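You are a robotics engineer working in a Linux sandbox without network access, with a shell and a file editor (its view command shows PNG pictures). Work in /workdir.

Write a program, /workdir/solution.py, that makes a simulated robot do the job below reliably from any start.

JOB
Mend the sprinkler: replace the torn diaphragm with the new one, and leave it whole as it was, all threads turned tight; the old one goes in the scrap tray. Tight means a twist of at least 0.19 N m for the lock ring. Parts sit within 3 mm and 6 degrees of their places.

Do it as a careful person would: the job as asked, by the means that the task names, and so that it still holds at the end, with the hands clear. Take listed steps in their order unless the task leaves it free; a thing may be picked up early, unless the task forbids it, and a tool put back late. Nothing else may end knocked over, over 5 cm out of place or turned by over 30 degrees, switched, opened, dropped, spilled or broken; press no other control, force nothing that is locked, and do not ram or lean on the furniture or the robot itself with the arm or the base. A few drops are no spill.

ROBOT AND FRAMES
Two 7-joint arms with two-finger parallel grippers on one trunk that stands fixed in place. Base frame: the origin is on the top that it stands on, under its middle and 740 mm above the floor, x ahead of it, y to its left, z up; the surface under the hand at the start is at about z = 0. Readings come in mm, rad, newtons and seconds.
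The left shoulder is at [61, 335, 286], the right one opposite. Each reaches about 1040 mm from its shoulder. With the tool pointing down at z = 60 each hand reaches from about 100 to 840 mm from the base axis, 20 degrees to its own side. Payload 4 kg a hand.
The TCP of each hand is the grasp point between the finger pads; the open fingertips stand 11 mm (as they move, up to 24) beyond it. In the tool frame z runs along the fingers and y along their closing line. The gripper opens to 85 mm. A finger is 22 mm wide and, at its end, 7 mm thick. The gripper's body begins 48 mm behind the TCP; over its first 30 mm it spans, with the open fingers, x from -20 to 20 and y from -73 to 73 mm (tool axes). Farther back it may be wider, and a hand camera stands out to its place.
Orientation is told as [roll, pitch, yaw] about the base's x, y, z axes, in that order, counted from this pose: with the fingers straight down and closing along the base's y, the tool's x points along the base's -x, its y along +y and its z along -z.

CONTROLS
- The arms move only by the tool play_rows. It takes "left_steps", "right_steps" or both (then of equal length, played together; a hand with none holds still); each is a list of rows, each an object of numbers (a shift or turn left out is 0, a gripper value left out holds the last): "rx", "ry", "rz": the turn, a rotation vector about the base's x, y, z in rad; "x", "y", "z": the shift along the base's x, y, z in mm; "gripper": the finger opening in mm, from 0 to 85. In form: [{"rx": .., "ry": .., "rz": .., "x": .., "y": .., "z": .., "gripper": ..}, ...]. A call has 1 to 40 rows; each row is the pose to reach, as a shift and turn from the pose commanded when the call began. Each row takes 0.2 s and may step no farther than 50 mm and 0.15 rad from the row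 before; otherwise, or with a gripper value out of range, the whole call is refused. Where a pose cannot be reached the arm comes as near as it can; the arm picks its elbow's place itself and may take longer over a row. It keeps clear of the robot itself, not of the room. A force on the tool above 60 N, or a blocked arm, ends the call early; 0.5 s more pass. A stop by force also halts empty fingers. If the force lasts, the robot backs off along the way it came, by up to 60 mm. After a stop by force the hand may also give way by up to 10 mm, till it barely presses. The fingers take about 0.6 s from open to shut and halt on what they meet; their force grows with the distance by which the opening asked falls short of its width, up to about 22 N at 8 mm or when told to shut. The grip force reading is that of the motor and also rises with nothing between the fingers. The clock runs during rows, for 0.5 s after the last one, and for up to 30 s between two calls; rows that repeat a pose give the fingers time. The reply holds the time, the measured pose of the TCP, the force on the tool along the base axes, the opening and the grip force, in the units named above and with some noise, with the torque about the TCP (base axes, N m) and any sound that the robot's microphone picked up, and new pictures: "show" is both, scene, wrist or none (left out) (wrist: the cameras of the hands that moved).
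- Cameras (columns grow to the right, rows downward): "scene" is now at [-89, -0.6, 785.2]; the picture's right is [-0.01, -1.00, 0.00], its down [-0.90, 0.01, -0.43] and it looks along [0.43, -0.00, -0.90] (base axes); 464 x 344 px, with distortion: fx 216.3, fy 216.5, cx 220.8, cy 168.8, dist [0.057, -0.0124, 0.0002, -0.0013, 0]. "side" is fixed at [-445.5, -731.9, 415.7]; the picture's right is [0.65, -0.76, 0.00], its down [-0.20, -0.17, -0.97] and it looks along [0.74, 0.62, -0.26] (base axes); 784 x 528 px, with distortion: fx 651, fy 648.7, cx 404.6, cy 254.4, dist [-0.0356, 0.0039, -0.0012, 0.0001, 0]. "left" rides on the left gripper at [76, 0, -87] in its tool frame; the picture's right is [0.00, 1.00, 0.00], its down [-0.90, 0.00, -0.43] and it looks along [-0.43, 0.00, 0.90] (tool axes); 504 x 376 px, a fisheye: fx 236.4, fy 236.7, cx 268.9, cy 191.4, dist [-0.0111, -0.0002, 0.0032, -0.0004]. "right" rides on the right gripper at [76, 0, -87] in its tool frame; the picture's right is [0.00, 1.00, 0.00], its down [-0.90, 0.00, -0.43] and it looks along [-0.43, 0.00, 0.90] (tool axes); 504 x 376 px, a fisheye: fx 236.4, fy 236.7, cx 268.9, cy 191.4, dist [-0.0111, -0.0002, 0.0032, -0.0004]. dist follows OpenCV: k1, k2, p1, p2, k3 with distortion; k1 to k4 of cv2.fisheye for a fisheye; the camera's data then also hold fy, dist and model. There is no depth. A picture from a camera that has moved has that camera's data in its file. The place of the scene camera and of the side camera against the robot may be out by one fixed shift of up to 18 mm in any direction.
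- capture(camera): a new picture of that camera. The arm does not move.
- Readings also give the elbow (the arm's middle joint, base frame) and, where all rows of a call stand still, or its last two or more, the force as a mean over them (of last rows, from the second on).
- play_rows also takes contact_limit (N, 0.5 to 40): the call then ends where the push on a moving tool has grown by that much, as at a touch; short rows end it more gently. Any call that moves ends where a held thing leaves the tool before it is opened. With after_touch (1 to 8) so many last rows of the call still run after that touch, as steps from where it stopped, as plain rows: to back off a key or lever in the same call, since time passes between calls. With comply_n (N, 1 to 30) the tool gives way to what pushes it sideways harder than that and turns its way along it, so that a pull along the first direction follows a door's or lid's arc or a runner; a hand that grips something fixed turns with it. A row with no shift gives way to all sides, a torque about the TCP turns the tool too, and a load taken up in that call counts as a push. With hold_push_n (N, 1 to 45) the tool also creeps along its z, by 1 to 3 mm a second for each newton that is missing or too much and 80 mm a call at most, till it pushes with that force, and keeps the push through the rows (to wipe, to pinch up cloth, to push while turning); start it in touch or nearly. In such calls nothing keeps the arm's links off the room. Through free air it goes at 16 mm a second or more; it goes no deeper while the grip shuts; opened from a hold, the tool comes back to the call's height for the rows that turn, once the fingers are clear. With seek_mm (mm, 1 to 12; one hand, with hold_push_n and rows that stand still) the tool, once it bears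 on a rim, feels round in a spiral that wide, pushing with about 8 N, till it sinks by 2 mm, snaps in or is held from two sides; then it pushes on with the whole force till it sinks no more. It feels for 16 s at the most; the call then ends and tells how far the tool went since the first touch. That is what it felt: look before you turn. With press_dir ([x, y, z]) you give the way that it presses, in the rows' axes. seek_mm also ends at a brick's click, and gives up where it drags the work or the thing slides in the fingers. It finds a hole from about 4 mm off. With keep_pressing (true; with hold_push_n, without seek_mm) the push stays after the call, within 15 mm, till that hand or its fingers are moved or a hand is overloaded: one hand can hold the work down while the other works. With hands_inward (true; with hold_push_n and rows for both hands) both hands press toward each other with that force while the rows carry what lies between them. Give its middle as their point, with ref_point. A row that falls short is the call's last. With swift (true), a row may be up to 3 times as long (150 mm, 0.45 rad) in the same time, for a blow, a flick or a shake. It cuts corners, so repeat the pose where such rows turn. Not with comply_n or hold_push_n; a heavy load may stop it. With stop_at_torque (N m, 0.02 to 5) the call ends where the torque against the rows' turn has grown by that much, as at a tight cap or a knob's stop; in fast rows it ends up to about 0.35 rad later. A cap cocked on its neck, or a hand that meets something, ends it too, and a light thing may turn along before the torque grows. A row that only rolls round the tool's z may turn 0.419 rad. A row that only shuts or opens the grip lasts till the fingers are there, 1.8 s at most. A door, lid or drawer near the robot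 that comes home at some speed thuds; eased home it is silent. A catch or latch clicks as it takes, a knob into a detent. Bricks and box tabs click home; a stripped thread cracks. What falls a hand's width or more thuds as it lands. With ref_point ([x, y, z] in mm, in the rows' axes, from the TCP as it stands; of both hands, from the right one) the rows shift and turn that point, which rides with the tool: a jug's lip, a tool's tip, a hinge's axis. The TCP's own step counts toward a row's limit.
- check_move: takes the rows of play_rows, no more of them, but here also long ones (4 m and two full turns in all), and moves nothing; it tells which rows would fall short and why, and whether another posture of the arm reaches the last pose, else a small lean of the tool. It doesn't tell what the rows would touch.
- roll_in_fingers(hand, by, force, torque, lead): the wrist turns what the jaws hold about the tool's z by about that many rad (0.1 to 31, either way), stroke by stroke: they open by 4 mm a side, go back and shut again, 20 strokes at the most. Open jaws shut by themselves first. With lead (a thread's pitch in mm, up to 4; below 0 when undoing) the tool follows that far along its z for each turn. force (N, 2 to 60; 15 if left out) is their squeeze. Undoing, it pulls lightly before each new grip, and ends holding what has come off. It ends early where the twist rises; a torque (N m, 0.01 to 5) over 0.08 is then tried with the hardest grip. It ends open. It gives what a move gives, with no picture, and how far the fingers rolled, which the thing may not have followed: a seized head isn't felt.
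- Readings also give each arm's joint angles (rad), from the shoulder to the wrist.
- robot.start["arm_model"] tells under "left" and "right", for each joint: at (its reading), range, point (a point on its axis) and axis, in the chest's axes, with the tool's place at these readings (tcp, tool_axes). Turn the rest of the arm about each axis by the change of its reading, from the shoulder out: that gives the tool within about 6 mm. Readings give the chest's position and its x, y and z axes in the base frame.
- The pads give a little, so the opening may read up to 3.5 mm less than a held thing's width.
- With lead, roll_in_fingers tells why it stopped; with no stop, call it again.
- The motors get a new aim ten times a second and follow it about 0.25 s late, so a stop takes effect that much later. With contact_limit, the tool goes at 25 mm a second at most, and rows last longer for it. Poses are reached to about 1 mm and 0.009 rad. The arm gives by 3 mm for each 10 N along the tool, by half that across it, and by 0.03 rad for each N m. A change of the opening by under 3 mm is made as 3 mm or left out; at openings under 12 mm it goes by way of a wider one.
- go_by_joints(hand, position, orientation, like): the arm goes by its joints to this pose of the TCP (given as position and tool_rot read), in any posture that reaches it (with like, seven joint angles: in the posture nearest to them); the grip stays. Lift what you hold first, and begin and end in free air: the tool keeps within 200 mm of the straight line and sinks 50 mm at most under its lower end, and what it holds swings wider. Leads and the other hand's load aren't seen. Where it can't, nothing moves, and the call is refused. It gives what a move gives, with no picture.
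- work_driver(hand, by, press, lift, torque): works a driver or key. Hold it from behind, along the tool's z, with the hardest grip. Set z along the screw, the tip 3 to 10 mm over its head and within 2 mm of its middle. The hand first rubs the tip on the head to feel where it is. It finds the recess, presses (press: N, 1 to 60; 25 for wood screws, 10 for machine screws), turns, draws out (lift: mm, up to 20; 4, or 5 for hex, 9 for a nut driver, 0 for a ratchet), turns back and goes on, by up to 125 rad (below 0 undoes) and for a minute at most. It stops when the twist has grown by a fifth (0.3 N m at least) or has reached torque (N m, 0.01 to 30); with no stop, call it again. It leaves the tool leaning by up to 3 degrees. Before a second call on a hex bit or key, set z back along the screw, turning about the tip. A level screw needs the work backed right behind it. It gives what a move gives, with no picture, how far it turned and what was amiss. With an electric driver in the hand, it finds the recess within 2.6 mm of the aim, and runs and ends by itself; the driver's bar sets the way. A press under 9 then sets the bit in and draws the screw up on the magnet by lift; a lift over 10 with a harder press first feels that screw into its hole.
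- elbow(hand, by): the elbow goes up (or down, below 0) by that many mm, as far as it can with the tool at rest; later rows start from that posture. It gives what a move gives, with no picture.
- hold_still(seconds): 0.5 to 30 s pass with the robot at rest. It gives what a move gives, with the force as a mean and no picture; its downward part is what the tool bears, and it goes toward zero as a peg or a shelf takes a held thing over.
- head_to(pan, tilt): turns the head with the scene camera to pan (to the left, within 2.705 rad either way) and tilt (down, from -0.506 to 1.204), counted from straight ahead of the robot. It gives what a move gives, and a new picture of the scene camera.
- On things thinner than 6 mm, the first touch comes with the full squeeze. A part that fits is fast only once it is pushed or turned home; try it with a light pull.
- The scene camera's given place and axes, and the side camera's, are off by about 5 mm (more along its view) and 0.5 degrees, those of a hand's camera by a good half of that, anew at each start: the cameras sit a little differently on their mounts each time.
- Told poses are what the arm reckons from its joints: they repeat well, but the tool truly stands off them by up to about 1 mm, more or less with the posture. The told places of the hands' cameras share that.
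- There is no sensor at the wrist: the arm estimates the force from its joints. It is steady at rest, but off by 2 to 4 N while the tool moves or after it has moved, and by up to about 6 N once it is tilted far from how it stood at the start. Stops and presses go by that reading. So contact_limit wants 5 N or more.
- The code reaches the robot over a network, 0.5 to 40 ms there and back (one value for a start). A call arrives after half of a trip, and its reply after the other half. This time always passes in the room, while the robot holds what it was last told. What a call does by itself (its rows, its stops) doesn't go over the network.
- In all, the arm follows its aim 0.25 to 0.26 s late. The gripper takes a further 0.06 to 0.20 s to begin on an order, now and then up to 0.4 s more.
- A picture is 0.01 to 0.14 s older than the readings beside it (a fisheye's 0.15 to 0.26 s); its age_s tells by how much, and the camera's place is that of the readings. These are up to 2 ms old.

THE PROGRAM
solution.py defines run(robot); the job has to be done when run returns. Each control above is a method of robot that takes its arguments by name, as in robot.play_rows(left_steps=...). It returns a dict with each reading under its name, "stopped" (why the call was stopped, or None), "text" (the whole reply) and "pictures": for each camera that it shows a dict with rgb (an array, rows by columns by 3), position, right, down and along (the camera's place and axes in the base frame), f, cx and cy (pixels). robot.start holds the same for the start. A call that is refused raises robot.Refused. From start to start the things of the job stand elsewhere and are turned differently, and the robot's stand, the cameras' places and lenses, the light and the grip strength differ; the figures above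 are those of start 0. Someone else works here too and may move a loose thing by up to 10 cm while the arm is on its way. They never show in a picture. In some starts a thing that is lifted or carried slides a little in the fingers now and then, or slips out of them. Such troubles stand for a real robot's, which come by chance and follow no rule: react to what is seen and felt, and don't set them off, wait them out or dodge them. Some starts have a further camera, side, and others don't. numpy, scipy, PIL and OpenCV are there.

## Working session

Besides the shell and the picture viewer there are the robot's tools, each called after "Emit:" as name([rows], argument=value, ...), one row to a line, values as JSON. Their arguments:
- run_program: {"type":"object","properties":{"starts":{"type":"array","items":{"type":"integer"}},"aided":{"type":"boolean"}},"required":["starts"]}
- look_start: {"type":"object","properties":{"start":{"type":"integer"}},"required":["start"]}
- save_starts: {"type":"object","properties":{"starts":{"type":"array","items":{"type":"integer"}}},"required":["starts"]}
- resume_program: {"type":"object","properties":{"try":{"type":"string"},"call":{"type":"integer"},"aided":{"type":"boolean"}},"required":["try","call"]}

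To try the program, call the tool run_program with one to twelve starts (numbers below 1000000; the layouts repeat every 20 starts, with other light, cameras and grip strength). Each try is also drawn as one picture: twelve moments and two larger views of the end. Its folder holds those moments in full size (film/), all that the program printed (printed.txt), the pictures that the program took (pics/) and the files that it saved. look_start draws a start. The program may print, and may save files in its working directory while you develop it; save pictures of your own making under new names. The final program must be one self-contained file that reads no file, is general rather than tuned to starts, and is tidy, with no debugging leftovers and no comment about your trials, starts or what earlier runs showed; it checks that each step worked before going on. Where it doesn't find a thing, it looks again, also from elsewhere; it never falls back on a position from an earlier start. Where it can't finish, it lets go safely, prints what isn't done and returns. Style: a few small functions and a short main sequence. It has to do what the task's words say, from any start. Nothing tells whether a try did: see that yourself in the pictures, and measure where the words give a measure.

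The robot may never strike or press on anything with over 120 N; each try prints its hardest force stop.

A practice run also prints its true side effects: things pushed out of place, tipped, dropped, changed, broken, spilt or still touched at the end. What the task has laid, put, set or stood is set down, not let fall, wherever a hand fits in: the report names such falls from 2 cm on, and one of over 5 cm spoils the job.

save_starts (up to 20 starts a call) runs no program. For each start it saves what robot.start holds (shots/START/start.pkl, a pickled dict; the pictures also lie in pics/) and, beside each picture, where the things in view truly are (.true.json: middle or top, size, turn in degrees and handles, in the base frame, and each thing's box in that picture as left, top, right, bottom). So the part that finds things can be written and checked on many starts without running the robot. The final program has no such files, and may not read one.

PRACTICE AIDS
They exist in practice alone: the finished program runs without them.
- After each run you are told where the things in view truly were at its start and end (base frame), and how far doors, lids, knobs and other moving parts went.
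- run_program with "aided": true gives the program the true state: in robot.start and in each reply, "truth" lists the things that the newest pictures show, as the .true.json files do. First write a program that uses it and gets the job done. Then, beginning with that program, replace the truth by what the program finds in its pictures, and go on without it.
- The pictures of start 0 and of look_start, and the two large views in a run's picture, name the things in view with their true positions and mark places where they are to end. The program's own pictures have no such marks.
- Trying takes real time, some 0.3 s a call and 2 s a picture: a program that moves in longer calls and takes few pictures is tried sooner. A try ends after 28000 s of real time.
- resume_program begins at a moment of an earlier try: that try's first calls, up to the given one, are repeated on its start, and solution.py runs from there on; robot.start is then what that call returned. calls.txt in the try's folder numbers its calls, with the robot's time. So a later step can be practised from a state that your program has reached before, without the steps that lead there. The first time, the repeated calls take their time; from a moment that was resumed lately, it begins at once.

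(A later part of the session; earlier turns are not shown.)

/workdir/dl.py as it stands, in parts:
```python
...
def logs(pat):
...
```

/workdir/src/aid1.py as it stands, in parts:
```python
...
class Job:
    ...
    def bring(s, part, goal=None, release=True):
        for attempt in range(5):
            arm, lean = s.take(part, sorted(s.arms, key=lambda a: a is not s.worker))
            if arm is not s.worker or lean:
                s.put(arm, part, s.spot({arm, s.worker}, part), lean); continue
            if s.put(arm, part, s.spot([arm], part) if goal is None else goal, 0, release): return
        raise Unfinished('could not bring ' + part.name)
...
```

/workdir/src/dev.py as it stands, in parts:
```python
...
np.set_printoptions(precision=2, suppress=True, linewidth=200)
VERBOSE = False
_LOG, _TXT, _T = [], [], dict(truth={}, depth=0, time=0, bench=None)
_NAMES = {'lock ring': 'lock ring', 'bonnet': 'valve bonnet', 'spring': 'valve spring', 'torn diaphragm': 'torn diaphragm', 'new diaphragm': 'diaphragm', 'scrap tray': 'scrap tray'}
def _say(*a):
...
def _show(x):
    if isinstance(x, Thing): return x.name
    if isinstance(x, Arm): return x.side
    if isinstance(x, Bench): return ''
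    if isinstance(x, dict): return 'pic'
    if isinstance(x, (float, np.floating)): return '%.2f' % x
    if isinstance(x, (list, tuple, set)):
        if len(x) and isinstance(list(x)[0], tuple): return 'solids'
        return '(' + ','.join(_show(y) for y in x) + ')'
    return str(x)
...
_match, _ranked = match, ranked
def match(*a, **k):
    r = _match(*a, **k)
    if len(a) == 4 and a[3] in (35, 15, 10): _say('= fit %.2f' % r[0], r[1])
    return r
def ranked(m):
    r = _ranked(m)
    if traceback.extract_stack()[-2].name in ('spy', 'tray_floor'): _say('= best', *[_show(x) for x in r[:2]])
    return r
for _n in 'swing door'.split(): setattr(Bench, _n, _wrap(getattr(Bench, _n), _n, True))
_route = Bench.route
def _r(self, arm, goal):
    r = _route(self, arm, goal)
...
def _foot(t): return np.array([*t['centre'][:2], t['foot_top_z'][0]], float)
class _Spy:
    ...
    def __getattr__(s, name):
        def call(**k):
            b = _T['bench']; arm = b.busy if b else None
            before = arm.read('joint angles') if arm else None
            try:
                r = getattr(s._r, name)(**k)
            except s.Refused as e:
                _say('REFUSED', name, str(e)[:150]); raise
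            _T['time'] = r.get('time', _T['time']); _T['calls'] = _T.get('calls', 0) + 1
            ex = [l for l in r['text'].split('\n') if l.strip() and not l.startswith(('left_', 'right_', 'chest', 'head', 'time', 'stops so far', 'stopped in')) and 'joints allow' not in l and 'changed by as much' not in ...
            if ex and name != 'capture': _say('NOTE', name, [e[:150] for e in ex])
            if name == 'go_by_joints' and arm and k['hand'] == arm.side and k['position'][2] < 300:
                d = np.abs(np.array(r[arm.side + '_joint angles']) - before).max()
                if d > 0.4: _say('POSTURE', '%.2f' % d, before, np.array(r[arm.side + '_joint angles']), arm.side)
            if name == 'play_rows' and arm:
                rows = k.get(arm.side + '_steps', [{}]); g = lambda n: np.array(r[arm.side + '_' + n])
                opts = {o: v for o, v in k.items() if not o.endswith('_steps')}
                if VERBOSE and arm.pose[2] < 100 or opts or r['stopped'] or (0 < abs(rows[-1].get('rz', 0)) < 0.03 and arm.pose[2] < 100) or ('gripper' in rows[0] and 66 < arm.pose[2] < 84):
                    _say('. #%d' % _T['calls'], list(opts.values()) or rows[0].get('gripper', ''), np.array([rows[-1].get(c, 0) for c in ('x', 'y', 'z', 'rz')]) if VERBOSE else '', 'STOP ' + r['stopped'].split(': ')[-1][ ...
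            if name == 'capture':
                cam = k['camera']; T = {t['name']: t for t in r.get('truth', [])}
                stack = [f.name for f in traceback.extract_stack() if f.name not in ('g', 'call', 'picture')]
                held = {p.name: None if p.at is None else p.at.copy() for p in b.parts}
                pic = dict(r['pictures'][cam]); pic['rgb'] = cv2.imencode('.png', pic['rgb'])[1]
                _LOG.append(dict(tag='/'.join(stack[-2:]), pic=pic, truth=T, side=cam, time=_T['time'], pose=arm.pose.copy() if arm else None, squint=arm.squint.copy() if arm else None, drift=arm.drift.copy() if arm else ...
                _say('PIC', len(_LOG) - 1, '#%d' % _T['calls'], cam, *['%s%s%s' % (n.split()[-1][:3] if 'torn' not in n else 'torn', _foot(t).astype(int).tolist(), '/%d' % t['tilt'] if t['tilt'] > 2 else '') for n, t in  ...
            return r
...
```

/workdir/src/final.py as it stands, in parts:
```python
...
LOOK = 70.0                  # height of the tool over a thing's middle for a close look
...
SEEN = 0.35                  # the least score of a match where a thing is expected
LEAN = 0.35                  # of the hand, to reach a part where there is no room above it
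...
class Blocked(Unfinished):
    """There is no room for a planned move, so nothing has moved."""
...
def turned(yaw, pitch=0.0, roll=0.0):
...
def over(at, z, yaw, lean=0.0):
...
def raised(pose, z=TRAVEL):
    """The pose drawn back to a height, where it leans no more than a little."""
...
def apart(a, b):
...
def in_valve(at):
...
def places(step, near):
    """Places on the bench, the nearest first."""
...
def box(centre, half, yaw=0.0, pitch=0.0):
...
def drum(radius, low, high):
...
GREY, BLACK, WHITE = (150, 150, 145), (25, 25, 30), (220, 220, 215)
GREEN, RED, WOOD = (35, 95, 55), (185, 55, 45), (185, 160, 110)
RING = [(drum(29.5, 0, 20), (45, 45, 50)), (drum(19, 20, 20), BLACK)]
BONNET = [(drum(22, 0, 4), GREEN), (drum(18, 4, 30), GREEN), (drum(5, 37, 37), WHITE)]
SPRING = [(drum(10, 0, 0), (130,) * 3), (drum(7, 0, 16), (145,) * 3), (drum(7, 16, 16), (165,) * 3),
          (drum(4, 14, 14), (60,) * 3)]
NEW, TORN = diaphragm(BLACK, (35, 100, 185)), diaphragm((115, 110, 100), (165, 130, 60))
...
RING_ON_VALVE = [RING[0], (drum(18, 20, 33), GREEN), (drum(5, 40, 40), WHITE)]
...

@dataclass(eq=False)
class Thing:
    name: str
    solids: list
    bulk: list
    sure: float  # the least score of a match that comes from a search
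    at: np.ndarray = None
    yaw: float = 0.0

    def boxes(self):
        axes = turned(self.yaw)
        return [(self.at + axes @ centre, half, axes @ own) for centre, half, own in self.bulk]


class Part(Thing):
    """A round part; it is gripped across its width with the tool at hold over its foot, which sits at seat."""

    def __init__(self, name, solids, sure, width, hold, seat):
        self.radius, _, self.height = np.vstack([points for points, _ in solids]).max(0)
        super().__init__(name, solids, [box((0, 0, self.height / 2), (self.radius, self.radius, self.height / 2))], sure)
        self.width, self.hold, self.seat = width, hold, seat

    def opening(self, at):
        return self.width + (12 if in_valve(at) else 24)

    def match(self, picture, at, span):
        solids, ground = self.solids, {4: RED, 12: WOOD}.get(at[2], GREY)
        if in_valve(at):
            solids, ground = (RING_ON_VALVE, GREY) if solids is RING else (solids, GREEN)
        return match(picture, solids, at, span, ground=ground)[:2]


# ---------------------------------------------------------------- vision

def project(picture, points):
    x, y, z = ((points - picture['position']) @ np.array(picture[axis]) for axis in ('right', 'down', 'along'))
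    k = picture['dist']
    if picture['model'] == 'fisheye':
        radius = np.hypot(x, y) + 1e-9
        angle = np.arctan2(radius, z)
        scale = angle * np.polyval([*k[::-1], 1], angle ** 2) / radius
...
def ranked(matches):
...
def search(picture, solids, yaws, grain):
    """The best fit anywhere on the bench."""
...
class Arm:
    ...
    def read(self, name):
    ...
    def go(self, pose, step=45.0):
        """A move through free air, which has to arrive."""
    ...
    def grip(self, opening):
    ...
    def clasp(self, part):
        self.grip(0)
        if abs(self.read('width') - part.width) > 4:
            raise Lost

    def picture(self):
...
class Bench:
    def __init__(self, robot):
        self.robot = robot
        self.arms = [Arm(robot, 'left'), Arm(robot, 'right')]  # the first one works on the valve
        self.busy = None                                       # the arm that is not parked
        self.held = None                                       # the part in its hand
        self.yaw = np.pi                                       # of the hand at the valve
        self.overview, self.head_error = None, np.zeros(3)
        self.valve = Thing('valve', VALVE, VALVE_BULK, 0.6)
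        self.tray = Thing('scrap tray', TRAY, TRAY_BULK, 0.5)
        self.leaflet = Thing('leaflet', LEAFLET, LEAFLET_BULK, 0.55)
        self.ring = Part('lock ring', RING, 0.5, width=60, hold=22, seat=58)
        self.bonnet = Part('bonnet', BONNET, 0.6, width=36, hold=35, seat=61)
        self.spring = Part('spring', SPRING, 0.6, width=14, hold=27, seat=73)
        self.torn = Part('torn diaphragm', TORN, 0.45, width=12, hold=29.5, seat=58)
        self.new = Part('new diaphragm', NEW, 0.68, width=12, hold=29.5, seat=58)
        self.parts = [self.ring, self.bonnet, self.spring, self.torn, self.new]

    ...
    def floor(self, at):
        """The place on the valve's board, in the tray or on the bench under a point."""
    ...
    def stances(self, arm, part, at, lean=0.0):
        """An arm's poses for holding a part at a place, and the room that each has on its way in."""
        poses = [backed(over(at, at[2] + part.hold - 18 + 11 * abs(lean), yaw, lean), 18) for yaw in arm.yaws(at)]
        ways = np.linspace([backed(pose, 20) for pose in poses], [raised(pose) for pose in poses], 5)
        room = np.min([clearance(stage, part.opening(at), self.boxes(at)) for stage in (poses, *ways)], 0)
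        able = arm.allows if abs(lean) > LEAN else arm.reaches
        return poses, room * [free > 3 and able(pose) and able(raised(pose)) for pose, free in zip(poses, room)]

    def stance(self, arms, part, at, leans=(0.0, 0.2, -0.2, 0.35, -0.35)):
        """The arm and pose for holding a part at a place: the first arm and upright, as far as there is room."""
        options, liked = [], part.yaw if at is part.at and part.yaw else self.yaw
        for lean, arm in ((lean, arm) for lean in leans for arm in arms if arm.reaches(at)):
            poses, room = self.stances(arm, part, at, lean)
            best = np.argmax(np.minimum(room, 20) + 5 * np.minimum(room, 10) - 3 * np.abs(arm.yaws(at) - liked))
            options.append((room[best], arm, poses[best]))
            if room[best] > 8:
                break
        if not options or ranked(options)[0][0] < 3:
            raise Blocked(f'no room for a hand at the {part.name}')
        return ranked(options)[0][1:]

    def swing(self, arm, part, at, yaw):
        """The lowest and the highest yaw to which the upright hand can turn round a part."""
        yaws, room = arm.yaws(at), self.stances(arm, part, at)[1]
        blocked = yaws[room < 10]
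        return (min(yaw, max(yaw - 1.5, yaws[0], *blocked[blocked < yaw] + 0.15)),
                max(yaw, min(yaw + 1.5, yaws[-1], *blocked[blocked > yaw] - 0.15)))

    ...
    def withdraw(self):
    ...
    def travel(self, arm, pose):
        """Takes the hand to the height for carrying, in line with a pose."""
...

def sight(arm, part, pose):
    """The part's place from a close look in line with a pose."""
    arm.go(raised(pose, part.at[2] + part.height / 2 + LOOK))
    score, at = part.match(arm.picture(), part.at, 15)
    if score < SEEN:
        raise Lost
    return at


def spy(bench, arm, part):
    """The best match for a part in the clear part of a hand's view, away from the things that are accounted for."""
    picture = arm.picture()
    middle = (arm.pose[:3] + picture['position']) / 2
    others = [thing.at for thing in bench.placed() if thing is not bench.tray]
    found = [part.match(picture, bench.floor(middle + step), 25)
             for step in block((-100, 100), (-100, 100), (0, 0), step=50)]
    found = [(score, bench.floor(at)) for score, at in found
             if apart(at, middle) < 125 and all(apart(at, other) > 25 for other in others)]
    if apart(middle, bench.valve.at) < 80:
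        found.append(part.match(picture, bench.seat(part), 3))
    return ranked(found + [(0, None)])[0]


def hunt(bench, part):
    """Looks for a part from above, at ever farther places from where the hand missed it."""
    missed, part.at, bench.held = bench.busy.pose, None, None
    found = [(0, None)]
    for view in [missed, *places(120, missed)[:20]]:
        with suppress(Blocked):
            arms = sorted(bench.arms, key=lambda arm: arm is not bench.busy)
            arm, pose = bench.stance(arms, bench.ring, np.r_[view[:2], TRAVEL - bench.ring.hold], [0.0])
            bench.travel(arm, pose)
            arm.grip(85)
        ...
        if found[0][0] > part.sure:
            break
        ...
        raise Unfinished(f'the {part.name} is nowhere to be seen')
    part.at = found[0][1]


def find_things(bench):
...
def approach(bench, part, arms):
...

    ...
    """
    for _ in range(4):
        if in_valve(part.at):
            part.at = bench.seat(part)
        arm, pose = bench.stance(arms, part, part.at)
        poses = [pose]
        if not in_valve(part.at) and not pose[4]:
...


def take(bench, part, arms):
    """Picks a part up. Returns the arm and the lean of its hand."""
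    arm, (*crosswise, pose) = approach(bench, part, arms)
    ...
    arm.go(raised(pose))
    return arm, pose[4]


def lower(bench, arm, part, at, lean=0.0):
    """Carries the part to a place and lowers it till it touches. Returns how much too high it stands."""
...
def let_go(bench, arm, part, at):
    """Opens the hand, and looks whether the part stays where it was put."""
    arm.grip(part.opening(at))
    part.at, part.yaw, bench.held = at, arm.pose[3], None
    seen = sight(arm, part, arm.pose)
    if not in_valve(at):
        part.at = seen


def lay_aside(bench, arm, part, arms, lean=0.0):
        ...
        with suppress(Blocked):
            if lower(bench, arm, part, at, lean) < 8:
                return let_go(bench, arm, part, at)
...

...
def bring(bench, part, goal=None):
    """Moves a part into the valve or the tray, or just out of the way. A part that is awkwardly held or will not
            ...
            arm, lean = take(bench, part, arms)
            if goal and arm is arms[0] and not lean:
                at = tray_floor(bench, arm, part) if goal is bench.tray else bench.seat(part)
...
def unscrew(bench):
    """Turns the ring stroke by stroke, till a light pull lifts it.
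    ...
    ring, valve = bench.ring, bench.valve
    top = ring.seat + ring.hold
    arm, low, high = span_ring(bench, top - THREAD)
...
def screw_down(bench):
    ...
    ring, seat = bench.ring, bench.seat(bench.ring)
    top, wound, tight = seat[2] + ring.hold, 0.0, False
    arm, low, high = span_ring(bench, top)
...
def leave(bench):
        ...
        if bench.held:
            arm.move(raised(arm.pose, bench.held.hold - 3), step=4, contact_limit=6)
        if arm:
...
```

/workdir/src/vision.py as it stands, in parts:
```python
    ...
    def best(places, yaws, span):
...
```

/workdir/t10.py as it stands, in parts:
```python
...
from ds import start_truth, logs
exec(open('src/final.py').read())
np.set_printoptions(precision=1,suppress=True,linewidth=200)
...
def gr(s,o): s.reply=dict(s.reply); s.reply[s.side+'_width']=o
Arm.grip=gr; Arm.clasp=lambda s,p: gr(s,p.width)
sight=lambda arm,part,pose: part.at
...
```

View /workdir/v/ringup.png

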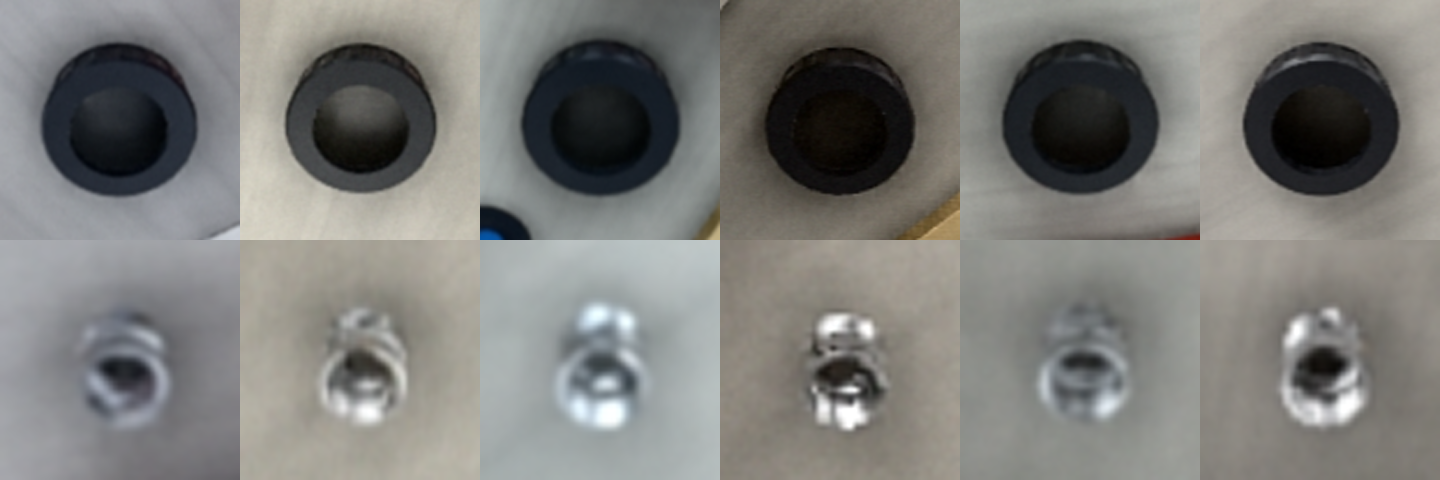

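```bash
cd /workdir && python3 - <<'E'
s=open('src/final.py').read()
def rep(a,b,n=1):
    global s
    assert s.count(a)==n,(s.count(a),a)
    s=s.replace(a,b)
def span(a,b,new):
    global s
    i=s.index(a); j=s.index(b,i); s=s[:i]+new+s[j:]
span('class Part(Thing):','# ---------------------------------------------------------------- vision','''@dataclass(eq=False)
class Rest:
    """A way for a part to lie. It is gripped across width, with the tool at hold over the ground."""
    solids: list
    width: float
    hold: float
    headings: tuple = (0.0,)


def fallen(solids, tilt, waist, width):
    """A part tilted toward +x. Its place is under the point of its axis at the height of waist."""
    lying = [((points - [0, 0, waist]) @ turned(0, tilt).T, colour) for points, colour in solids]
    low = min(points[:, 2].min() for points, _ in lying)
    return Rest([(points - [0, 0, low], colour) for points, colour in lying], width, 28 - width / 11,
                tuple(np.arange(24) * np.pi / 12))


class Part(Thing):
    """A round part whose foot sits at seat in the valve. Its first rest is the upright one."""

    def __init__(self, name, sure, seat, *rests):
        self.radius, _, self.height = np.vstack([points for points, _ in rests[0].solids]).max(0)
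        bulk = box((0, 0, self.height / 2), (self.radius, self.radius, self.height / 2))
        super().__init__(name, rests[0].solids, [bulk], sure)
        self.seat, self.rests, self.rest, self.heading = seat, rests, rests[0], 0.0

    def upright(self):
        return self.rest is self.rests[0]

    def opening(self, at):
        return self.rest.width + (12 if in_valve(at) else 24)

    def righting(self, yaw):
        """The lean at which a hand that gripped the fallen part at a yaw has turned it farthest toward upright."""
        along = np.cos(yaw - self.heading)
        return along ** 2 * (-0.75 if along > 0 else 0.95)

    def match(self, picture, at, span):
        """Score, place, heading and rest of the best fit near a place."""
        if in_valve(at):
            solids, ground = (RING_ON_VALVE, GREY) if self.solids is RING else (self.solids, GREEN)
            return *match(picture, solids, at, span, ground=ground), self.rests[0]
        found, ground = [], {4: RED, 12: WOOD}.get(at[2], GREY)
        for rest, heading in ((rest, heading) for rest in self.rests for heading in rest.headings):
            eye = (picture['position'] - at) @ turned(heading)
            solids = sorted(rest.solids, key=lambda solid: -np.linalg.norm(solid[0].mean(0) - eye))
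            score, place, _ = match(picture, solids, at, span, yaw=heading, ground=ground)
            found.append((score - 0.05 * (rest is not self.rests[0]), place, heading, rest))
        return ranked(found)[0]


''')
rep("""          (drum(4, 14, 14), (60,) * 3)]""","""          (drum(4, 16.1, 16.1), (60,) * 3)]""")
span("        self.ring = Part(","        self.parts = [",'''        self.ring = Part('lock ring', 0.5, 58, Rest(RING, 60, 22), fallen(RING + [(drum(27, 0, 0), BLACK)], 1.57, 10, 60),
                         fallen([(drum(29.5, 0, 20), (35, 35, 40)), (drum(15, 9, 9), (90,) * 3)], np.pi, 10, 60))
        self.bonnet = Part('bonnet', 0.6, 61, Rest(BONNET, 36, 35), fallen(BONNET, 1.72, 20, 36),
                           fallen(BONNET, 2.65, 17, 36))
        self.spring = Part('spring', 0.6, 73, Rest(SPRING, 14, 27), fallen([(drum(7, 0, 16), (190,) * 3)], 1.57, 8, 14))
        self.torn = Part('torn diaphragm', 0.45, 58, Rest(TORN, 12, 29.5), fallen(TORN, 2.37, 1.5, 44))
        self.new = Part('new diaphragm', 0.68, 58, Rest(NEW, 12, 29.5), fallen(NEW, 2.37, 1.5, 44))
''')
rep("abs(self.read('width') - part.width) > 4","self.read('width') < 8 or part.upright() and abs(self.read('width') - part.rest.width) > 4")
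rep("at[2] + part.hold - 18","at[2] + part.rest.hold - 18")
rep('''    def swing(self''','''    def fallen_stance(self, arms, part):
        """The arm and pose for gripping a fallen part so that it can be turned well toward upright."""
        options = [((lean - part.righting(pose[3])) * np.cos(pose[3] - part.heading) + min(free, 10) / 20 - 0.3 * rank,
                    arm, pose) for rank, arm in enumerate(arms) for lean in (0.0, LEAN, -LEAN)
                   for pose, free in zip(*self.stances(arm, part, part.at, lean)) if free > 3]
        if not options:
            raise Blocked(f'no room for a hand at the {part.name}')
        return ranked(options)[0][1:]

    def swing(self''')
rep("leans=(0.0, 0.2, -0.2, 0.35, -0.35)","leans=(0.0, 0.2, -0.2, LEAN, -LEAN)")
span('def sight(','def spy(','''def sight(arm, part, pose):
    """Notes how the part lies, from a close look in line with a pose."""
    arm.go(raised(pose, part.at[2] + part.height / 2 + LOOK))
    score, at, part.heading, part.rest = part.match(arm.picture(), part.at, 15)
    if score < SEEN or in_valve(at) and apart(at, part.at) > 4:
        raise Lost
    if not in_valve(at):
        part.at = at


''')
rep('''    found = [(score, bench.floor(at)) for score, at in found
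''','''    found = [(score, bench.floor(at), *how) for score, at, *how in found
''')
rep("    missed, part.at, bench.held = bench.busy.pose, None, None\n","    missed, part.at, bench.held = bench.busy.pose, None, None\n")
rep("*places(120, missed)[:20]]","*places(120, missed)]")
rep("TRAVEL - bench.ring.hold]","TRAVEL - bench.ring.rest.hold]")
rep("    part.at = found[0][1]\n","    _, part.at, part.heading, part.rest = found[0]\n")
span("        arm, pose = bench.stance(arms, part, part.at)\n","def take(",'''        at, heading, rest = part.at, part.heading, part.rest
        arm, pose = bench.stance(arms, part, at) if part.upright() else bench.fallen_stance(arms, part)
        poses = [pose]
        if part.upright() and not in_valve(at) and not pose[4]:
            across = max(bench.swing(arm, part, at, pose[3]), key=lambda yaw: abs(yaw - pose[3]))
            poses.insert(0, over(pose, pose[2], across))
        bench.travel(arm, poses[0])
        arm.grip(min(85, part.opening(at)))
        if not in_valve(at):
            sight(arm, part, poses[0])
        if apart(at, part.at) < 5 and part.rest is rest and (attempt > 1 or np.cos(part.heading - heading) > 0.9):
            part.heading = heading
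            return arm, [pose + np.r_[part.at - at, 0, 0, 0] for pose in poses]
    raise Lost


''')
rep('''    for _ in range(4):
        if in_valve(part.at):''','''    for attempt in range(5):
        if in_valve(part.at):''')
rep("arm.grip(min(85, part.opening(at)))","arm.grip(part.opening(at))")
rep('''"""Picks a part up. Returns the arm and the lean of its hand."""''','''"""Picks a part up. Returns the arm, and the lean at which its hand is to set the part down."""''')
rep("    return arm, pose[4]\n","    return arm, pose[4] if part.upright() else part.righting(pose[3])\n")
rep('''    seen = sight(arm, part, arm.pose)
    if not in_valve(at):
        part.at = seen
''','''    sight(arm, part, arm.pose)
''')
rep("if lower(bench, arm, part, at, lean) < 8:","if lower(bench, arm, part, at, lean) < (8 if part.upright() else 25):")
rep("if goal and arm is arms[0] and not lean:","if goal and arm is arms[0] and part.upright() and not lean:")
rep("ring.seat + ring.hold","ring.seat + ring.rest.hold")
rep("seat[2] + ring.hold","seat[2] + ring.rest.hold")
rep("bench.held.hold - 3","bench.held.rest.hold - 3")
open('src/final.py','w').write(s)

d=open('src/dev.py').read()
d=d.replace("VERBOSE = False","VERBOSE = False\nCHAOS = 0.0\n_rng = np.random.default_rng(int(time.time()))")
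d=d.replace('''            try:
                r = getattr(s._r, name)(**k)
''','''            drop = False
            if name == 'play_rows' and b.held and len(k) == 1 and arm.pose[2] > 110 and 'gripper' not in k[arm.side + '_steps'][0] and _T.get('drops', 0) < 8 and b.held.upright() and _rng.random() < CHAOS:
                rows = k[arm.side + '_steps']; rows = rows[:_rng.integers(0, len(rows))] or [dict(x=0., y=0., z=0.)]
                a = _rng.uniform(0, 6.28); v = _rng.uniform(8, 22); w = min(85, b.held.rest.width + 25)
                if arm.pose[2] + rows[-1]['z'] > 130:
                    rows = rows + [dict(rows[-1], x=rows[-1]['x'] + v * n * np.cos(a), y=rows[-1]['y'] + v * n * np.sin(a), gripper=w) for n in (1, 2)]
                    k = {arm.side + '_steps': rows}; drop = True; _T['drops'] = _T.get('drops', 0) + 1
            try:
                r = getattr(s._r, name)(**k)
                if drop: r = dict(r, stopped='chaos: the held thing left the tool'); _say('DROP', b.held.name)
''')
d=d.replace('''def match(*a, **k):
    r = _match(*a, **k)
    if len(a) == 4 and a[3] in (35, 15, 10): _say('= fit %.2f' % r[0], r[1])
    return r
''','''def match(*a, **k):
    r = _match(*a, **k)
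    if len(a) == 4 and a[3] in (35, 10): _say('= fit %.2f' % r[0], r[1])
    return r
_pm = Part.match
def _m(self, pic, at, span):
    r = _pm(self, pic, at, span)
    if span == 15: _say('= fit %.2f' % r[0], r[1], 'rest %d heading %d' % (self.rests.index(r[3]), np.degrees(r[2])) if r[3] is not self.rests[0] else '')
    return r
Part.match = _m
''')
d=d.replace("    if isinstance(x, Bench): return ''","    if isinstance(x, Bench): return ''\n    if isinstance(x, Rest): return 'fallen' if len(x.headings) > 1 else 'up'")
d=d.replace("_foot(t).astype(int).tolist(), '/%d' % t['tilt']","_foot(t).astype(int).tolist(), '/%d' % t['tilt']")
d=d.replace("held = {p.name: None if p.at is None else p.at.copy() for p in b.parts}","held = {p.name: None if p.at is None else p.at.copy() for p in b.parts}; held['things'] = [(t.at.copy(), t.yaw) if t.at is not None else None for t in (b.valve, b.tray, b.leaflet)]")
open('src/dev.py','w').write(d)
t=open('t10.py').read().replace("gr(s,p.width)","gr(s,p.rest.width)"); open('t10.py','w').write(t)
E
python3 t10.py 4 12; grep -n "\.hold\|\.width" src/final.py | grep -v "rest\.\|hold_still"
cat > build.sh <<'E'
#!/bin/bash
cd /workdir; cat src/final.py src/dev.py $2 > solution.py; sed -i "s/^CHAOS = .*/CHAOS = ${1:-0.0}/" solution.py; python3 -m py_compile solution.py
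E
./build.sh 0.3
```

```text
4 left [-1.5  1.5] l:loc[380, 120] l:bon[400, 20] l:spr[400, 220] l:new[140, -60] lean0.35 3s
12 left [-1.5  1.5] l:loc[200, -240] l:bon[100, -120] l:spr[300, 80] r:new[460, -180] lean0.35 via[ 280.  -120.     4.6] via[ 360. -160.    2.] 4s
```

Emit:
run_program(starts=[30,23], aided=true)

```text
start 30: the program ran to its end; ended at 1136 s after 637 calls; force stops 0; side effects: none; picture: runs/024_start30/film.png
truly, at the start (base frame, mm): diaphragm middle [200.0, -131.0, 11.0], turned -171.0 degrees; valve bonnet middle [260.0, 70.0, 80.0], turned -90.0 degrees; lock ring middle [260.0, 70.0, 60.0], turned -90.0 degrees; valve scrap top [385.0, -130.0, 4.0], turned -90.0 degrees; leaflet middle [574.0, 204.0, 133.0], turned -87.0 degrees; scrap tray middle [385.0, -130.0, 11.0], turned -90.0 degrees
truly, at the end (base frame, mm): diaphragm middle [200.0, -131.0, 11.0], turned -171.0 degrees; valve spring middle [155.0, -89.0, 7.0], turned -23.0 degrees; valve bonnet middle [441.0, 224.0, 19.0], turned 142.0 degrees; lock ring middle [400.0, 60.0, 10.0], turned -134.0 degrees; torn diaphragm middle [250.0, 55.0, 75.0], turned -88.0 degrees; valve scrap top [385.0, -130.0, 4.0], turned -90.0 degrees
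Stopped: no room for a hand at the torn diaphragm. Not done: put the torn diaphragm in the tray; fit the new diaphragm; fit the spring; fit the bonnet; screw the lock ring tight

start 23: the program ran to its end; ended at 1146 s after 681 calls; force stops 0; side effects: valve torn was dropped, not set down; picture: runs/024_start23/film.png
truly, at the start (base frame, mm): diaphragm middle [230.0, 127.0, 11.0], turned 146.0 degrees; valve bonnet middle [420.0, 40.0, 80.0], turned 180.0 degrees; lock ring middle [420.0, 40.0, 60.0], turned 180.0 degrees; valve scrap top [220.0, -85.0, 4.0], turned 180.0 degrees; leaflet middle [538.0, -237.0, 133.0], turned 172.0 degrees; scrap tray middle [220.0, -85.0, 11.0], turned 180.0 degrees
truly, at the end (base frame, mm): diaphragm middle [420.0, 40.0, 69.0], turned -47.0 degrees; valve bonnet middle [439.0, 160.0, 19.0], turned 178.0 degrees; lock ring middle [343.0, 136.0, 10.0], turned -164.0 degrees; torn diaphragm middle [219.0, -86.0, 15.0], turned 165.0 degrees; valve scrap top [220.0, -85.0, 4.0], turned -180.0 degrees
Stopped: no room for a hand at the spring. Not done: fit the spring; fit the bonnet; screw the lock ring tight
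```

```bash
cd /workdir && cat > tr.py <<'E'
# compact story of a run from the first drop on
import sys,re
T=open(f'/workdir/runs/{sys.argv[1]}/trace.txt').read().split('\n')
t0=float(sys.argv[2]) if len(sys.argv)>2 else 0; t1=float(sys.argv[3]) if len(sys.argv)>3 else 1e9
key={'lock':'rin','bonnet':'bon','spring':'spr','torn':'torn','new':'dia'}; part='rin'; hunting=0; last=''
for l in T:
    w=l.split()
    if len(w)<2: continue
    try: t=float(w[0])
    except: print(l); continue
    if w[1]=='bring': part=key[w[2]]
    if not t0<=t<=t1: continue
    s=' '.join(w[1:]).replace('[ ','[').replace(' ]',']')
    if w[1]=='PIC':
        m=re.search(part+r'\[[^]]*\](/\d+)?',s); last='P%s %s %s'%(w[2],w[3],m.group(0) if m else '-'); continue
    if w[1]=='hunt': hunting=1; views=[]; continue
    if hunting and s.startswith('= best'): views.append(s.split('(')[1].split(',')[0]); best=s; continue
    if hunting and (w[1] in('take','bring','leave','!!','screw_down') ):
        print(' ',w[0],'hunt',len(views),'views',max(views,default=''),'last',views[-1:],best.split('(')[1][:50] if views else '',last); hunting=0
    if s.startswith('= fit'): print(' ',w[0],s,last)
    elif w[1] in('bring','DROP','NOTE','REFUSED','lock','screw_down','unscrew') or s.startswith(('= take','= screw')) or (w[1]=='!!' and w[2] in('take','lower','bring')): print(w[0],s[:130])
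    elif w[1]=='lower': lo=' '.join(w[2:3]+w[4:])[-34:]
    elif s.startswith('= lower'): print(' ',w[0],'lower',lo,'->',w[3])
E
python3 tr.py 024_start30 150; python3 tr.py 024_start23 150
```

```text
157.3 bring lock ring
171.0 = take (left,0.00)
171.9 DROP lock ring
173.0 !! lower Lost
  177.1 hunt 1 views 0.78 last ['0.78'] 0.78,[260.43 68.3 58.],0.00,up)  P7 #89 rin[260, 70, 58]
195.1 = take (left,0.00)
  203.9 lower left ring [400. 60. 0.] 0.00 -> 0.30
  207.0 = fit 0.75 [399.96 58.78 0.] P8 #108 rin[400, 60, 0]
207.0 bring bonnet
217.9 = take (left,0.00)
218.7 DROP bonnet
220.1 NOTE play_rows ['heard: thud']
220.1 !! lower Lost
  328.7 hunt 8 views 0.73 last ['0.73'] 0.73,[446.7 224.29 0.],0.00,up)  P16 #172 bon[441, 224, 0]
328.7 bring spring
364.1 = take (left,0.00)
364.1 DROP spring
365.5 !! lower Lost
  828.7 hunt 35 views 0.54 last ['0.21'] 0.21,[489.7 -363.5 0.],4.71,fallen)  P51 #455 -
865.1 bring torn diaphragm scrap tray
892.1 = take (left,0.00)
892.1 DROP torn diaphragm
  1119.4 hunt 17 views 0.50 last ['0.50'] 0.50,[547.94 247.05 0.],5.76,fallen)  P73 #632 torn[250, 55, 64]
1119.4 !! take Blocked no room for a hand at the torn diaphragm
1119.4 !! bring Blocked no room for a hand at the torn diaphragm
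173.8 bring lock ring
186.9 = take (right,0.00)
187.9 DROP lock ring
189.4 NOTE play_rows ['heard: thud']
189.4 !! lower Lost
  193.8 hunt 1 views 0.75 last ['0.75'] 0.75,[343.83 135.3 0.],0.00,up)  P7 #94 rin[343, 136, 0]
193.8 bring bonnet
211.4 = take (right,0.00)
  220.3 lower right [440. 160. 0.] 0.00 -> -0.50
  223.8 = fit 0.86 [438.97 160.37 0.] P8 #113 bon[439, 160, 0]
223.8 bring spring
235.0 = take (right,0.00)
  243.5 lower right [460. -60. 0.] 0.00 -> 0.10
  246.8 = fit 0.77 [460.85 -58.82 0.] P9 #132 spr[460, -60, 0]
246.8 bring torn diaphragm scrap tray
257.5 = take (right,0.00)
258.3 DROP torn diaphragm
260.3 NOTE play_rows ['heard: thud']
  265.2 hunt 1 views 0.66 last ['0.66'] 0.66,[233.73 -75.51 4.],0.00,up)  P10 #149 torn[235, -74, 4]
  274.4 = fit 0.68 [234.34 -74.26 4.] P11 #156 torn[235, -74, 4]
285.4 = take (right,0.00)
  298.7 lower right diaphragm [219.54 -85.7 4. ] -> 0.20
  302.2 = fit 0.68 [218.86 -86.16 4.] P13 #180 torn[219, -86, 4]
302.2 bring new diaphragm valve
  308.8 = fit 0.86 [229.51 126.39 0.] P14 #187 dia[230, 127, 0]
321.3 = take (right,0.00)
322.1 DROP new diaphragm
324.9 !! lower Lost
  363.0 hunt 5 views 0.80 last ['0.80'] 0.80,[392.91 -40.47 0.],4.45,fallen)  P19 #227 dia[391, -35, -19]/135
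  373.9 = fit 0.76 [391.69 -40.82 0.] rest 1 heading 105 P20 #234 dia[391, -35, -19]/135
  380.5 = fit 0.77 [391.88 -40.68 0.] rest 1 heading 105 P21 #241 dia[391, -35, -19]/135
387.8 = take (right,0.95)
  401.2 lower ight diaphragm [320. 240. 0.] 0.95 -> -0.74
  405.4 = fit 0.08 [336.8 255.37 0.] rest 1 heading 90 P22 #256 dia[341, 263, -19]/136
  411.5 hunt 1 views 0.81 last ['0.81'] 0.81,[345.04 264.54 0.],3.40,fallen)  P23 #262 dia[341, 263, -19]/136
  424.9 = fit 0.67 [346.24 265.21 0.] rest 1 heading 195 P24 #269 dia[341, 263, -19]/136
432.1 = take (right,0.95)
  446.4 lower ight diaphragm [320. 240. 0.] 0.95 -> 2.28
  450.7 = fit 0.72 [307.45 223.2 0.] P25 #284 dia[307, 222, 0]
  460.0 = fit 0.87 [307. 222.31 0.] P26 #291 dia[307, 222, 0]
472.6 = take (right,0.00)
472.6 DROP new diaphragm
473.8 NOTE play_rows ['heard: thud']
473.8 !! lower Lost
  479.6 hunt 1 views 0.74 last ['0.74'] 0.74,[334.71 202.11 0.],1.83,fallen)  P27 #306 dia[333, 208, -19]/135
  489.7 = fit 0.63 [334.44 202.55 0.] rest 1 heading 105 P28 #313 dia[333, 208, -19]/135
498.0 = take (right,0.86)
  509.3 lower ight diaphragm [320. 240. 0.] 0.86 -> 4.40
  513.4 = fit 0.37 [308.04 223.2 0.] rest 1 heading 300 P29 #328 dia[308, 218, 0]
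  523.7 = fit 0.83 [306.9 218.83 0.] P30 #335 dia[308, 218, 0]
  530.8 = fit 0.87 [306.82 218.3 0.] P31 #342 dia[308, 218, 0]
543.4 = take (right,0.00)
  552.5 lower ight diaphragm [419.77 40.09 58. ] -> -0.20
  555.6 = fit 0.58 [418.89 38.28 58.] P32 #360 dia[420, 40, 58]
555.6 bring spring valve
  561.5 = fit 0.72 [461.2 -58.02 0.] P33 #367 spr[460, -60, 0]
571.9 = take (right,0.00)
571.9 DROP spring
573.1 NOTE play_rows ['heard: thud']
573.1 !! lower Lost
  693.2 hunt 13 views 0.58 last ['0.49'] 0.49,[567.16 79.83 12.],0.00,fallen)  P46 #459 spr[472, -50, -3]/90
1134.7 !! take Blocked no room for a hand at the spring
1134.7 !! bring Blocked no room for a hand at the spring
```

```bash
cd /workdir && python3 - <<'E'
from dl import *
import cv2
exec(open('src/final.py').read())
S=[]
for n,L in logs('024_*'):
    for name,sz in (('valve spring',50),('torn diaphragm',130)):
      c=[e for e in L if e['pose'] is not None and name in e['truth'] and apart(e['truth'][name]['centre'],(e['pose'][:3]+e['pic']['position'])/2)<135 and (e['truth'][name]['tilt']>10 or 62<e['truth'][name]['foot_top_z'][0]<66)]
      print(n,name,len(c),[ (e['truth'][name]['centre'],e['truth'][name]['tilt'],e['truth'][name]['yaw']) for e in c[:1]])
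      for e in c[:4]:
        t=e['truth'][name]; u,v=project(e['pic'],np.array([t['centre']]))
        im=cv2.getRectSubPix(e['pic']['rgb'],(sz,sz),(float(u[0]),float(v[0])))
        S.append(cv2.resize(im,(240,240),interpolation=cv2.INTER_CUBIC))
S+= [S[0]*0]*12
cv2.imwrite('v/ringup.png',np.vstack([np.hstack(S[:6]),np.hstack(S[6:12])])[...,::-1])
E
```

```text
024_start23 valve spring 5 [([472.0, -50.0, 7.0], 90, 99.0)]
024_start23 torn diaphragm 0 []
024_start30 valve spring 5 [([155.0, -89.0, 7.0], 90, -23.0)]
024_start30 torn diaphragm 6 [([250.0, 55.0, 75.0], 0, -88.0)]
```

View /workdir/v/ringup.png

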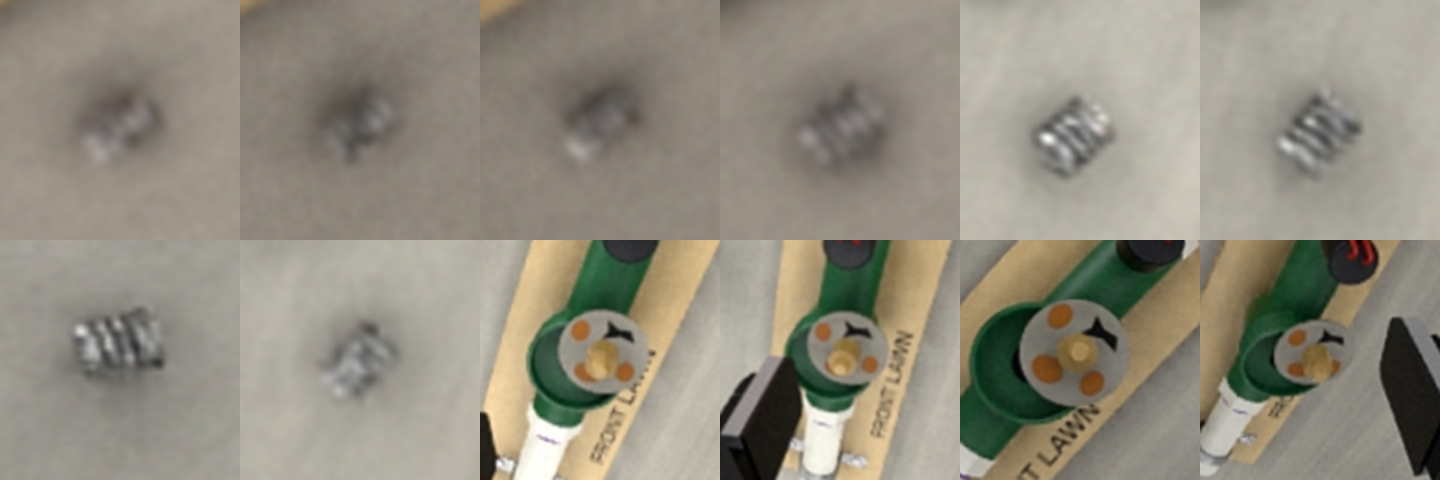

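```bash
cd /workdir && cat > src/exp2.py <<'E'

def truth(robot, arm, part, label=None):
    robot.hold_still(seconds=0.5)
    T = {t['name']: t for t in robot.capture(camera=arm.side)['truth']}
    _LOG[-1]['label'] = label
    return T.get(_NAMES[part.name])
def turn(b, arm, part, sense):
    """sense +1: toward upright, -1: away"""
    global sight
    keep, sight = sight, lambda *a: None
    part.heading += np.pi * (sense < 0)
    rest = part.rest
    if part.upright():
        part.rest = Rest(rest.solids, rest.width, rest.hold, (0, 1))
    if rest is part.rests[0] or (part is b.ring and rest is part.rests[2]):
        part.heading = b.stance([arm], part, part.at, [-LEAN, -0.2, 0.0])[1][3] + np.pi
    _, lean = take(b, part, [arm]); rel = part.heading - arm.pose[3]
    lay_aside(b, arm, part, [arm], lean)
    part.heading = arm.pose[3] + rel + np.pi * (sense < 0)
    arm.go(raised(arm.pose, 90)); sight = keep
    t = truth(b.robot, arm, part)
    part.at = np.r_[t['centre'][:2], 0.]
    part.rest = part.rests[0 if t['tilt'] < 20 or (part is b.spring and t['tilt'] > 170) else 1 if t['tilt'] < 140 else 2]
    _say('NOW', part.name, sense, 'lean %.2f' % lean, t['centre'], t['tilt'], 'heading %d' % (np.degrees(part.heading) % 360))
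def shots(b, arm, part):
    at = part.at; label = (part.name, part.rests.index(part.rest), part.heading)
    P, room = b.stances(arm, part, at + [0, 0, 40]); P = [p for p, r in zip(P, room) if r > 12]
    for p in [P[int(k)] for k in np.linspace(0, len(P) - 1, 3)] if P else []:
        with suppress(Blocked):
            b.travel(arm, p); truth(b.robot, arm, part, label)
            arm.go(raised(p, part.height / 2 + LOOK)); truth(b.robot, arm, part, label)
def _run(robot):
    b = Bench(robot); find_things(b); unscrew(b)
    for p in b.parts[:3]: bring(b, p)
    arm = b.arms[0]
    for part, senses in ((b.spring, (-1, 1, -1, 1)), (b.bonnet, (-1, 1, -1, -1, 1, 1)), (b.ring, (-1, -1, 1, 1))):
        for sense in senses:
            if sense > 0 and part.upright(): continue
            try:
                turn(b, arm, part, sense)
                if sense < 0 and not part.upright(): shots(b, arm, part)
            except (Lost, Blocked) as e:
                _say('FAILED', part.name, repr(e)); arm.grip(85); b.held = None; arm.go(raised(arm.pose)); t = truth(robot, arm, part); part.at = np.r_[t['centre'][:2], 0.]; break
    b.withdraw()
E
./build.sh 0.0 src/exp2.py
```

```text
(no output)
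```

Emit:
run_program(starts=[23,41,47], aided=true)

```text
start 23: the program ran to its end; ended at 529 s after 320 calls; force stops 0; side effects: valve bonnet is still touched; sprinkler leaflet is still touched; picture: runs/025_start23/film.png
truly, at the start (base frame, mm): diaphragm middle [230.0, 127.0, 11.0], turned 146.0 degrees; valve bonnet middle [420.0, 40.0, 80.0], turned 180.0 degrees; lock ring middle [420.0, 40.0, 60.0], turned 180.0 degrees; valve scrap top [220.0, -85.0, 4.0], turned 180.0 degrees; leaflet middle [538.0, -237.0, 133.0], turned 172.0 degrees; scrap tray middle [220.0, -85.0, 11.0], turned 180.0 degrees
truly, at the end (base frame, mm): diaphragm middle [230.0, 127.0, 11.0], turned 146.0 degrees; valve spring middle [327.0, 159.0, 8.0], turned 128.0 degrees; valve bonnet middle [520.0, -72.0, 49.0], turned -155.0 degrees; lock ring middle [420.0, 180.0, 10.0], turned 132.0 degrees; torn diaphragm middle [420.0, 40.0, 69.0], turned 180.0 degrees; valve scrap top [220.0, -85.0, 4.0], turned 180.0 degrees; leaflet middle [537.0, -237.0, 133.0], turned 172.0 degrees; scrap tray middle [220.0, -85.0, 11.0], turned 180.0 degrees
rm, part, sense)
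    ~~~~^^^^^^^^^^^^^^^^^^^^^
  File "solution.py", line 996, in turn
    lay_aside(b, arm, part, [arm], lean)
    ~~~~~~~~~^^^^^^^^^^^^^^^^^^^^^^^^^^^
  File "solution.py", line 894, in g
    r = f(*a, **k)
  File "solution.py", line 709, in lay_aside
    if lower(bench, arm, part, at, lean) < (8 if part.upright() else 25):
       ~~~~~^^^^^^^^^^^^^^^^^^^^^^^^^^^^
  File "solution.py", line 894, in g
    r = f(*a, **k)
  File "solution.py", line 694, in lower
    arm.go(backed(pose, 35))
    ~~~~~~^^^^^^^^^^^^^^^^^^
  File "solution.py", line 364, in go
    raise Unfinished(f'the {self.side} arm did not get through')
<run_path>.Unfinished: the right arm did not get through

start 41: the program ran to its end; ended at 902 s after 577 calls; force stops 0; side effects: none; picture: runs/025_start41/film.png
truly, at the start (base frame, mm): diaphragm middle [171.0, -133.0, 11.0], turned -86.0 degrees; valve bonnet middle [260.0, 120.0, 80.0], turned -90.0 degrees; lock ring middle [260.0, 120.0, 60.0], turned -90.0 degrees; valve scrap top [385.0, -80.0, 4.0], turned -90.0 degrees; scrap tray middle [385.0, -80.0, 11.0], turned -90.0 degrees; leaflet middle [604.0, 216.0, 133.0], turned -87.0 degrees
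truly, at the end (base frame, mm): diaphragm middle [171.0, -133.0, 11.0], turned -86.0 degrees; valve spring middle [422.0, 47.0, 8.0], turned 59.0 degrees; valve bonnet middle [400.0, 249.0, 19.0], turned -139.0 degrees; lock ring middle [404.0, 127.0, 10.0], turned 76.0 degrees; torn diaphragm middle [260.0, 120.0, 69.0], turned -90.0 degrees; valve scrap top [385.0, -80.0, 4.0], turned -90.0 degrees; long divider middle [331.0, -810.0, 24.0], turned -90.0 degrees; long divider middle [298.0, -810.0, 24.0], turned -90.0 degrees; short divider middle [265.0, -810.0, 24.0], turned -90.0 degrees; short divider middle [232.0, -810.0, 24.0], turned -90.0 degrees; slotted block middle [265.0, -810.0, 9.0], turned -90.0 degrees; name plate middle [199.0, -810.0, 25.0], turned -90.0 degrees

start 47: the program ran to its end; ended at 820 s after 547 calls; force stops 0; side effects: none; picture: runs/025_start47/film.png
truly, at the start (base frame, mm): diaphragm middle [108.0, -150.0, 11.0], turned 24.0 degrees; valve bonnet middle [160.0, 70.0, 80.0], turned -90.0 degrees; lock ring middle [160.0, 70.0, 60.0], turned -90.0 degrees; valve scrap top [245.0, -157.0, 4.0], turned 92.0 degrees; leaflet middle [477.0, 46.0, 133.0], turned -101.0 degrees; scrap tray middle [245.0, -157.0, 11.0], turned 92.0 degrees
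truly, at the end (base frame, mm): 
Traceback (most recent call last):
  File "solution.py", line 972, in run
    _run(_Spy(robot))
    ~~~~^^^^^^^^^^^^^
  File "solution.py", line 1018, in _run
    turn(b, arm, part, sense)
    ~~~~^^^^^^^^^^^^^^^^^^^^^
  File "solution.py", line 1000, in turn
    part.at = np.r_[t['centre'][:2], 0.]
                    ~^^^^^^^^^^
TypeError: 'NoneType' object is not subscriptable
```

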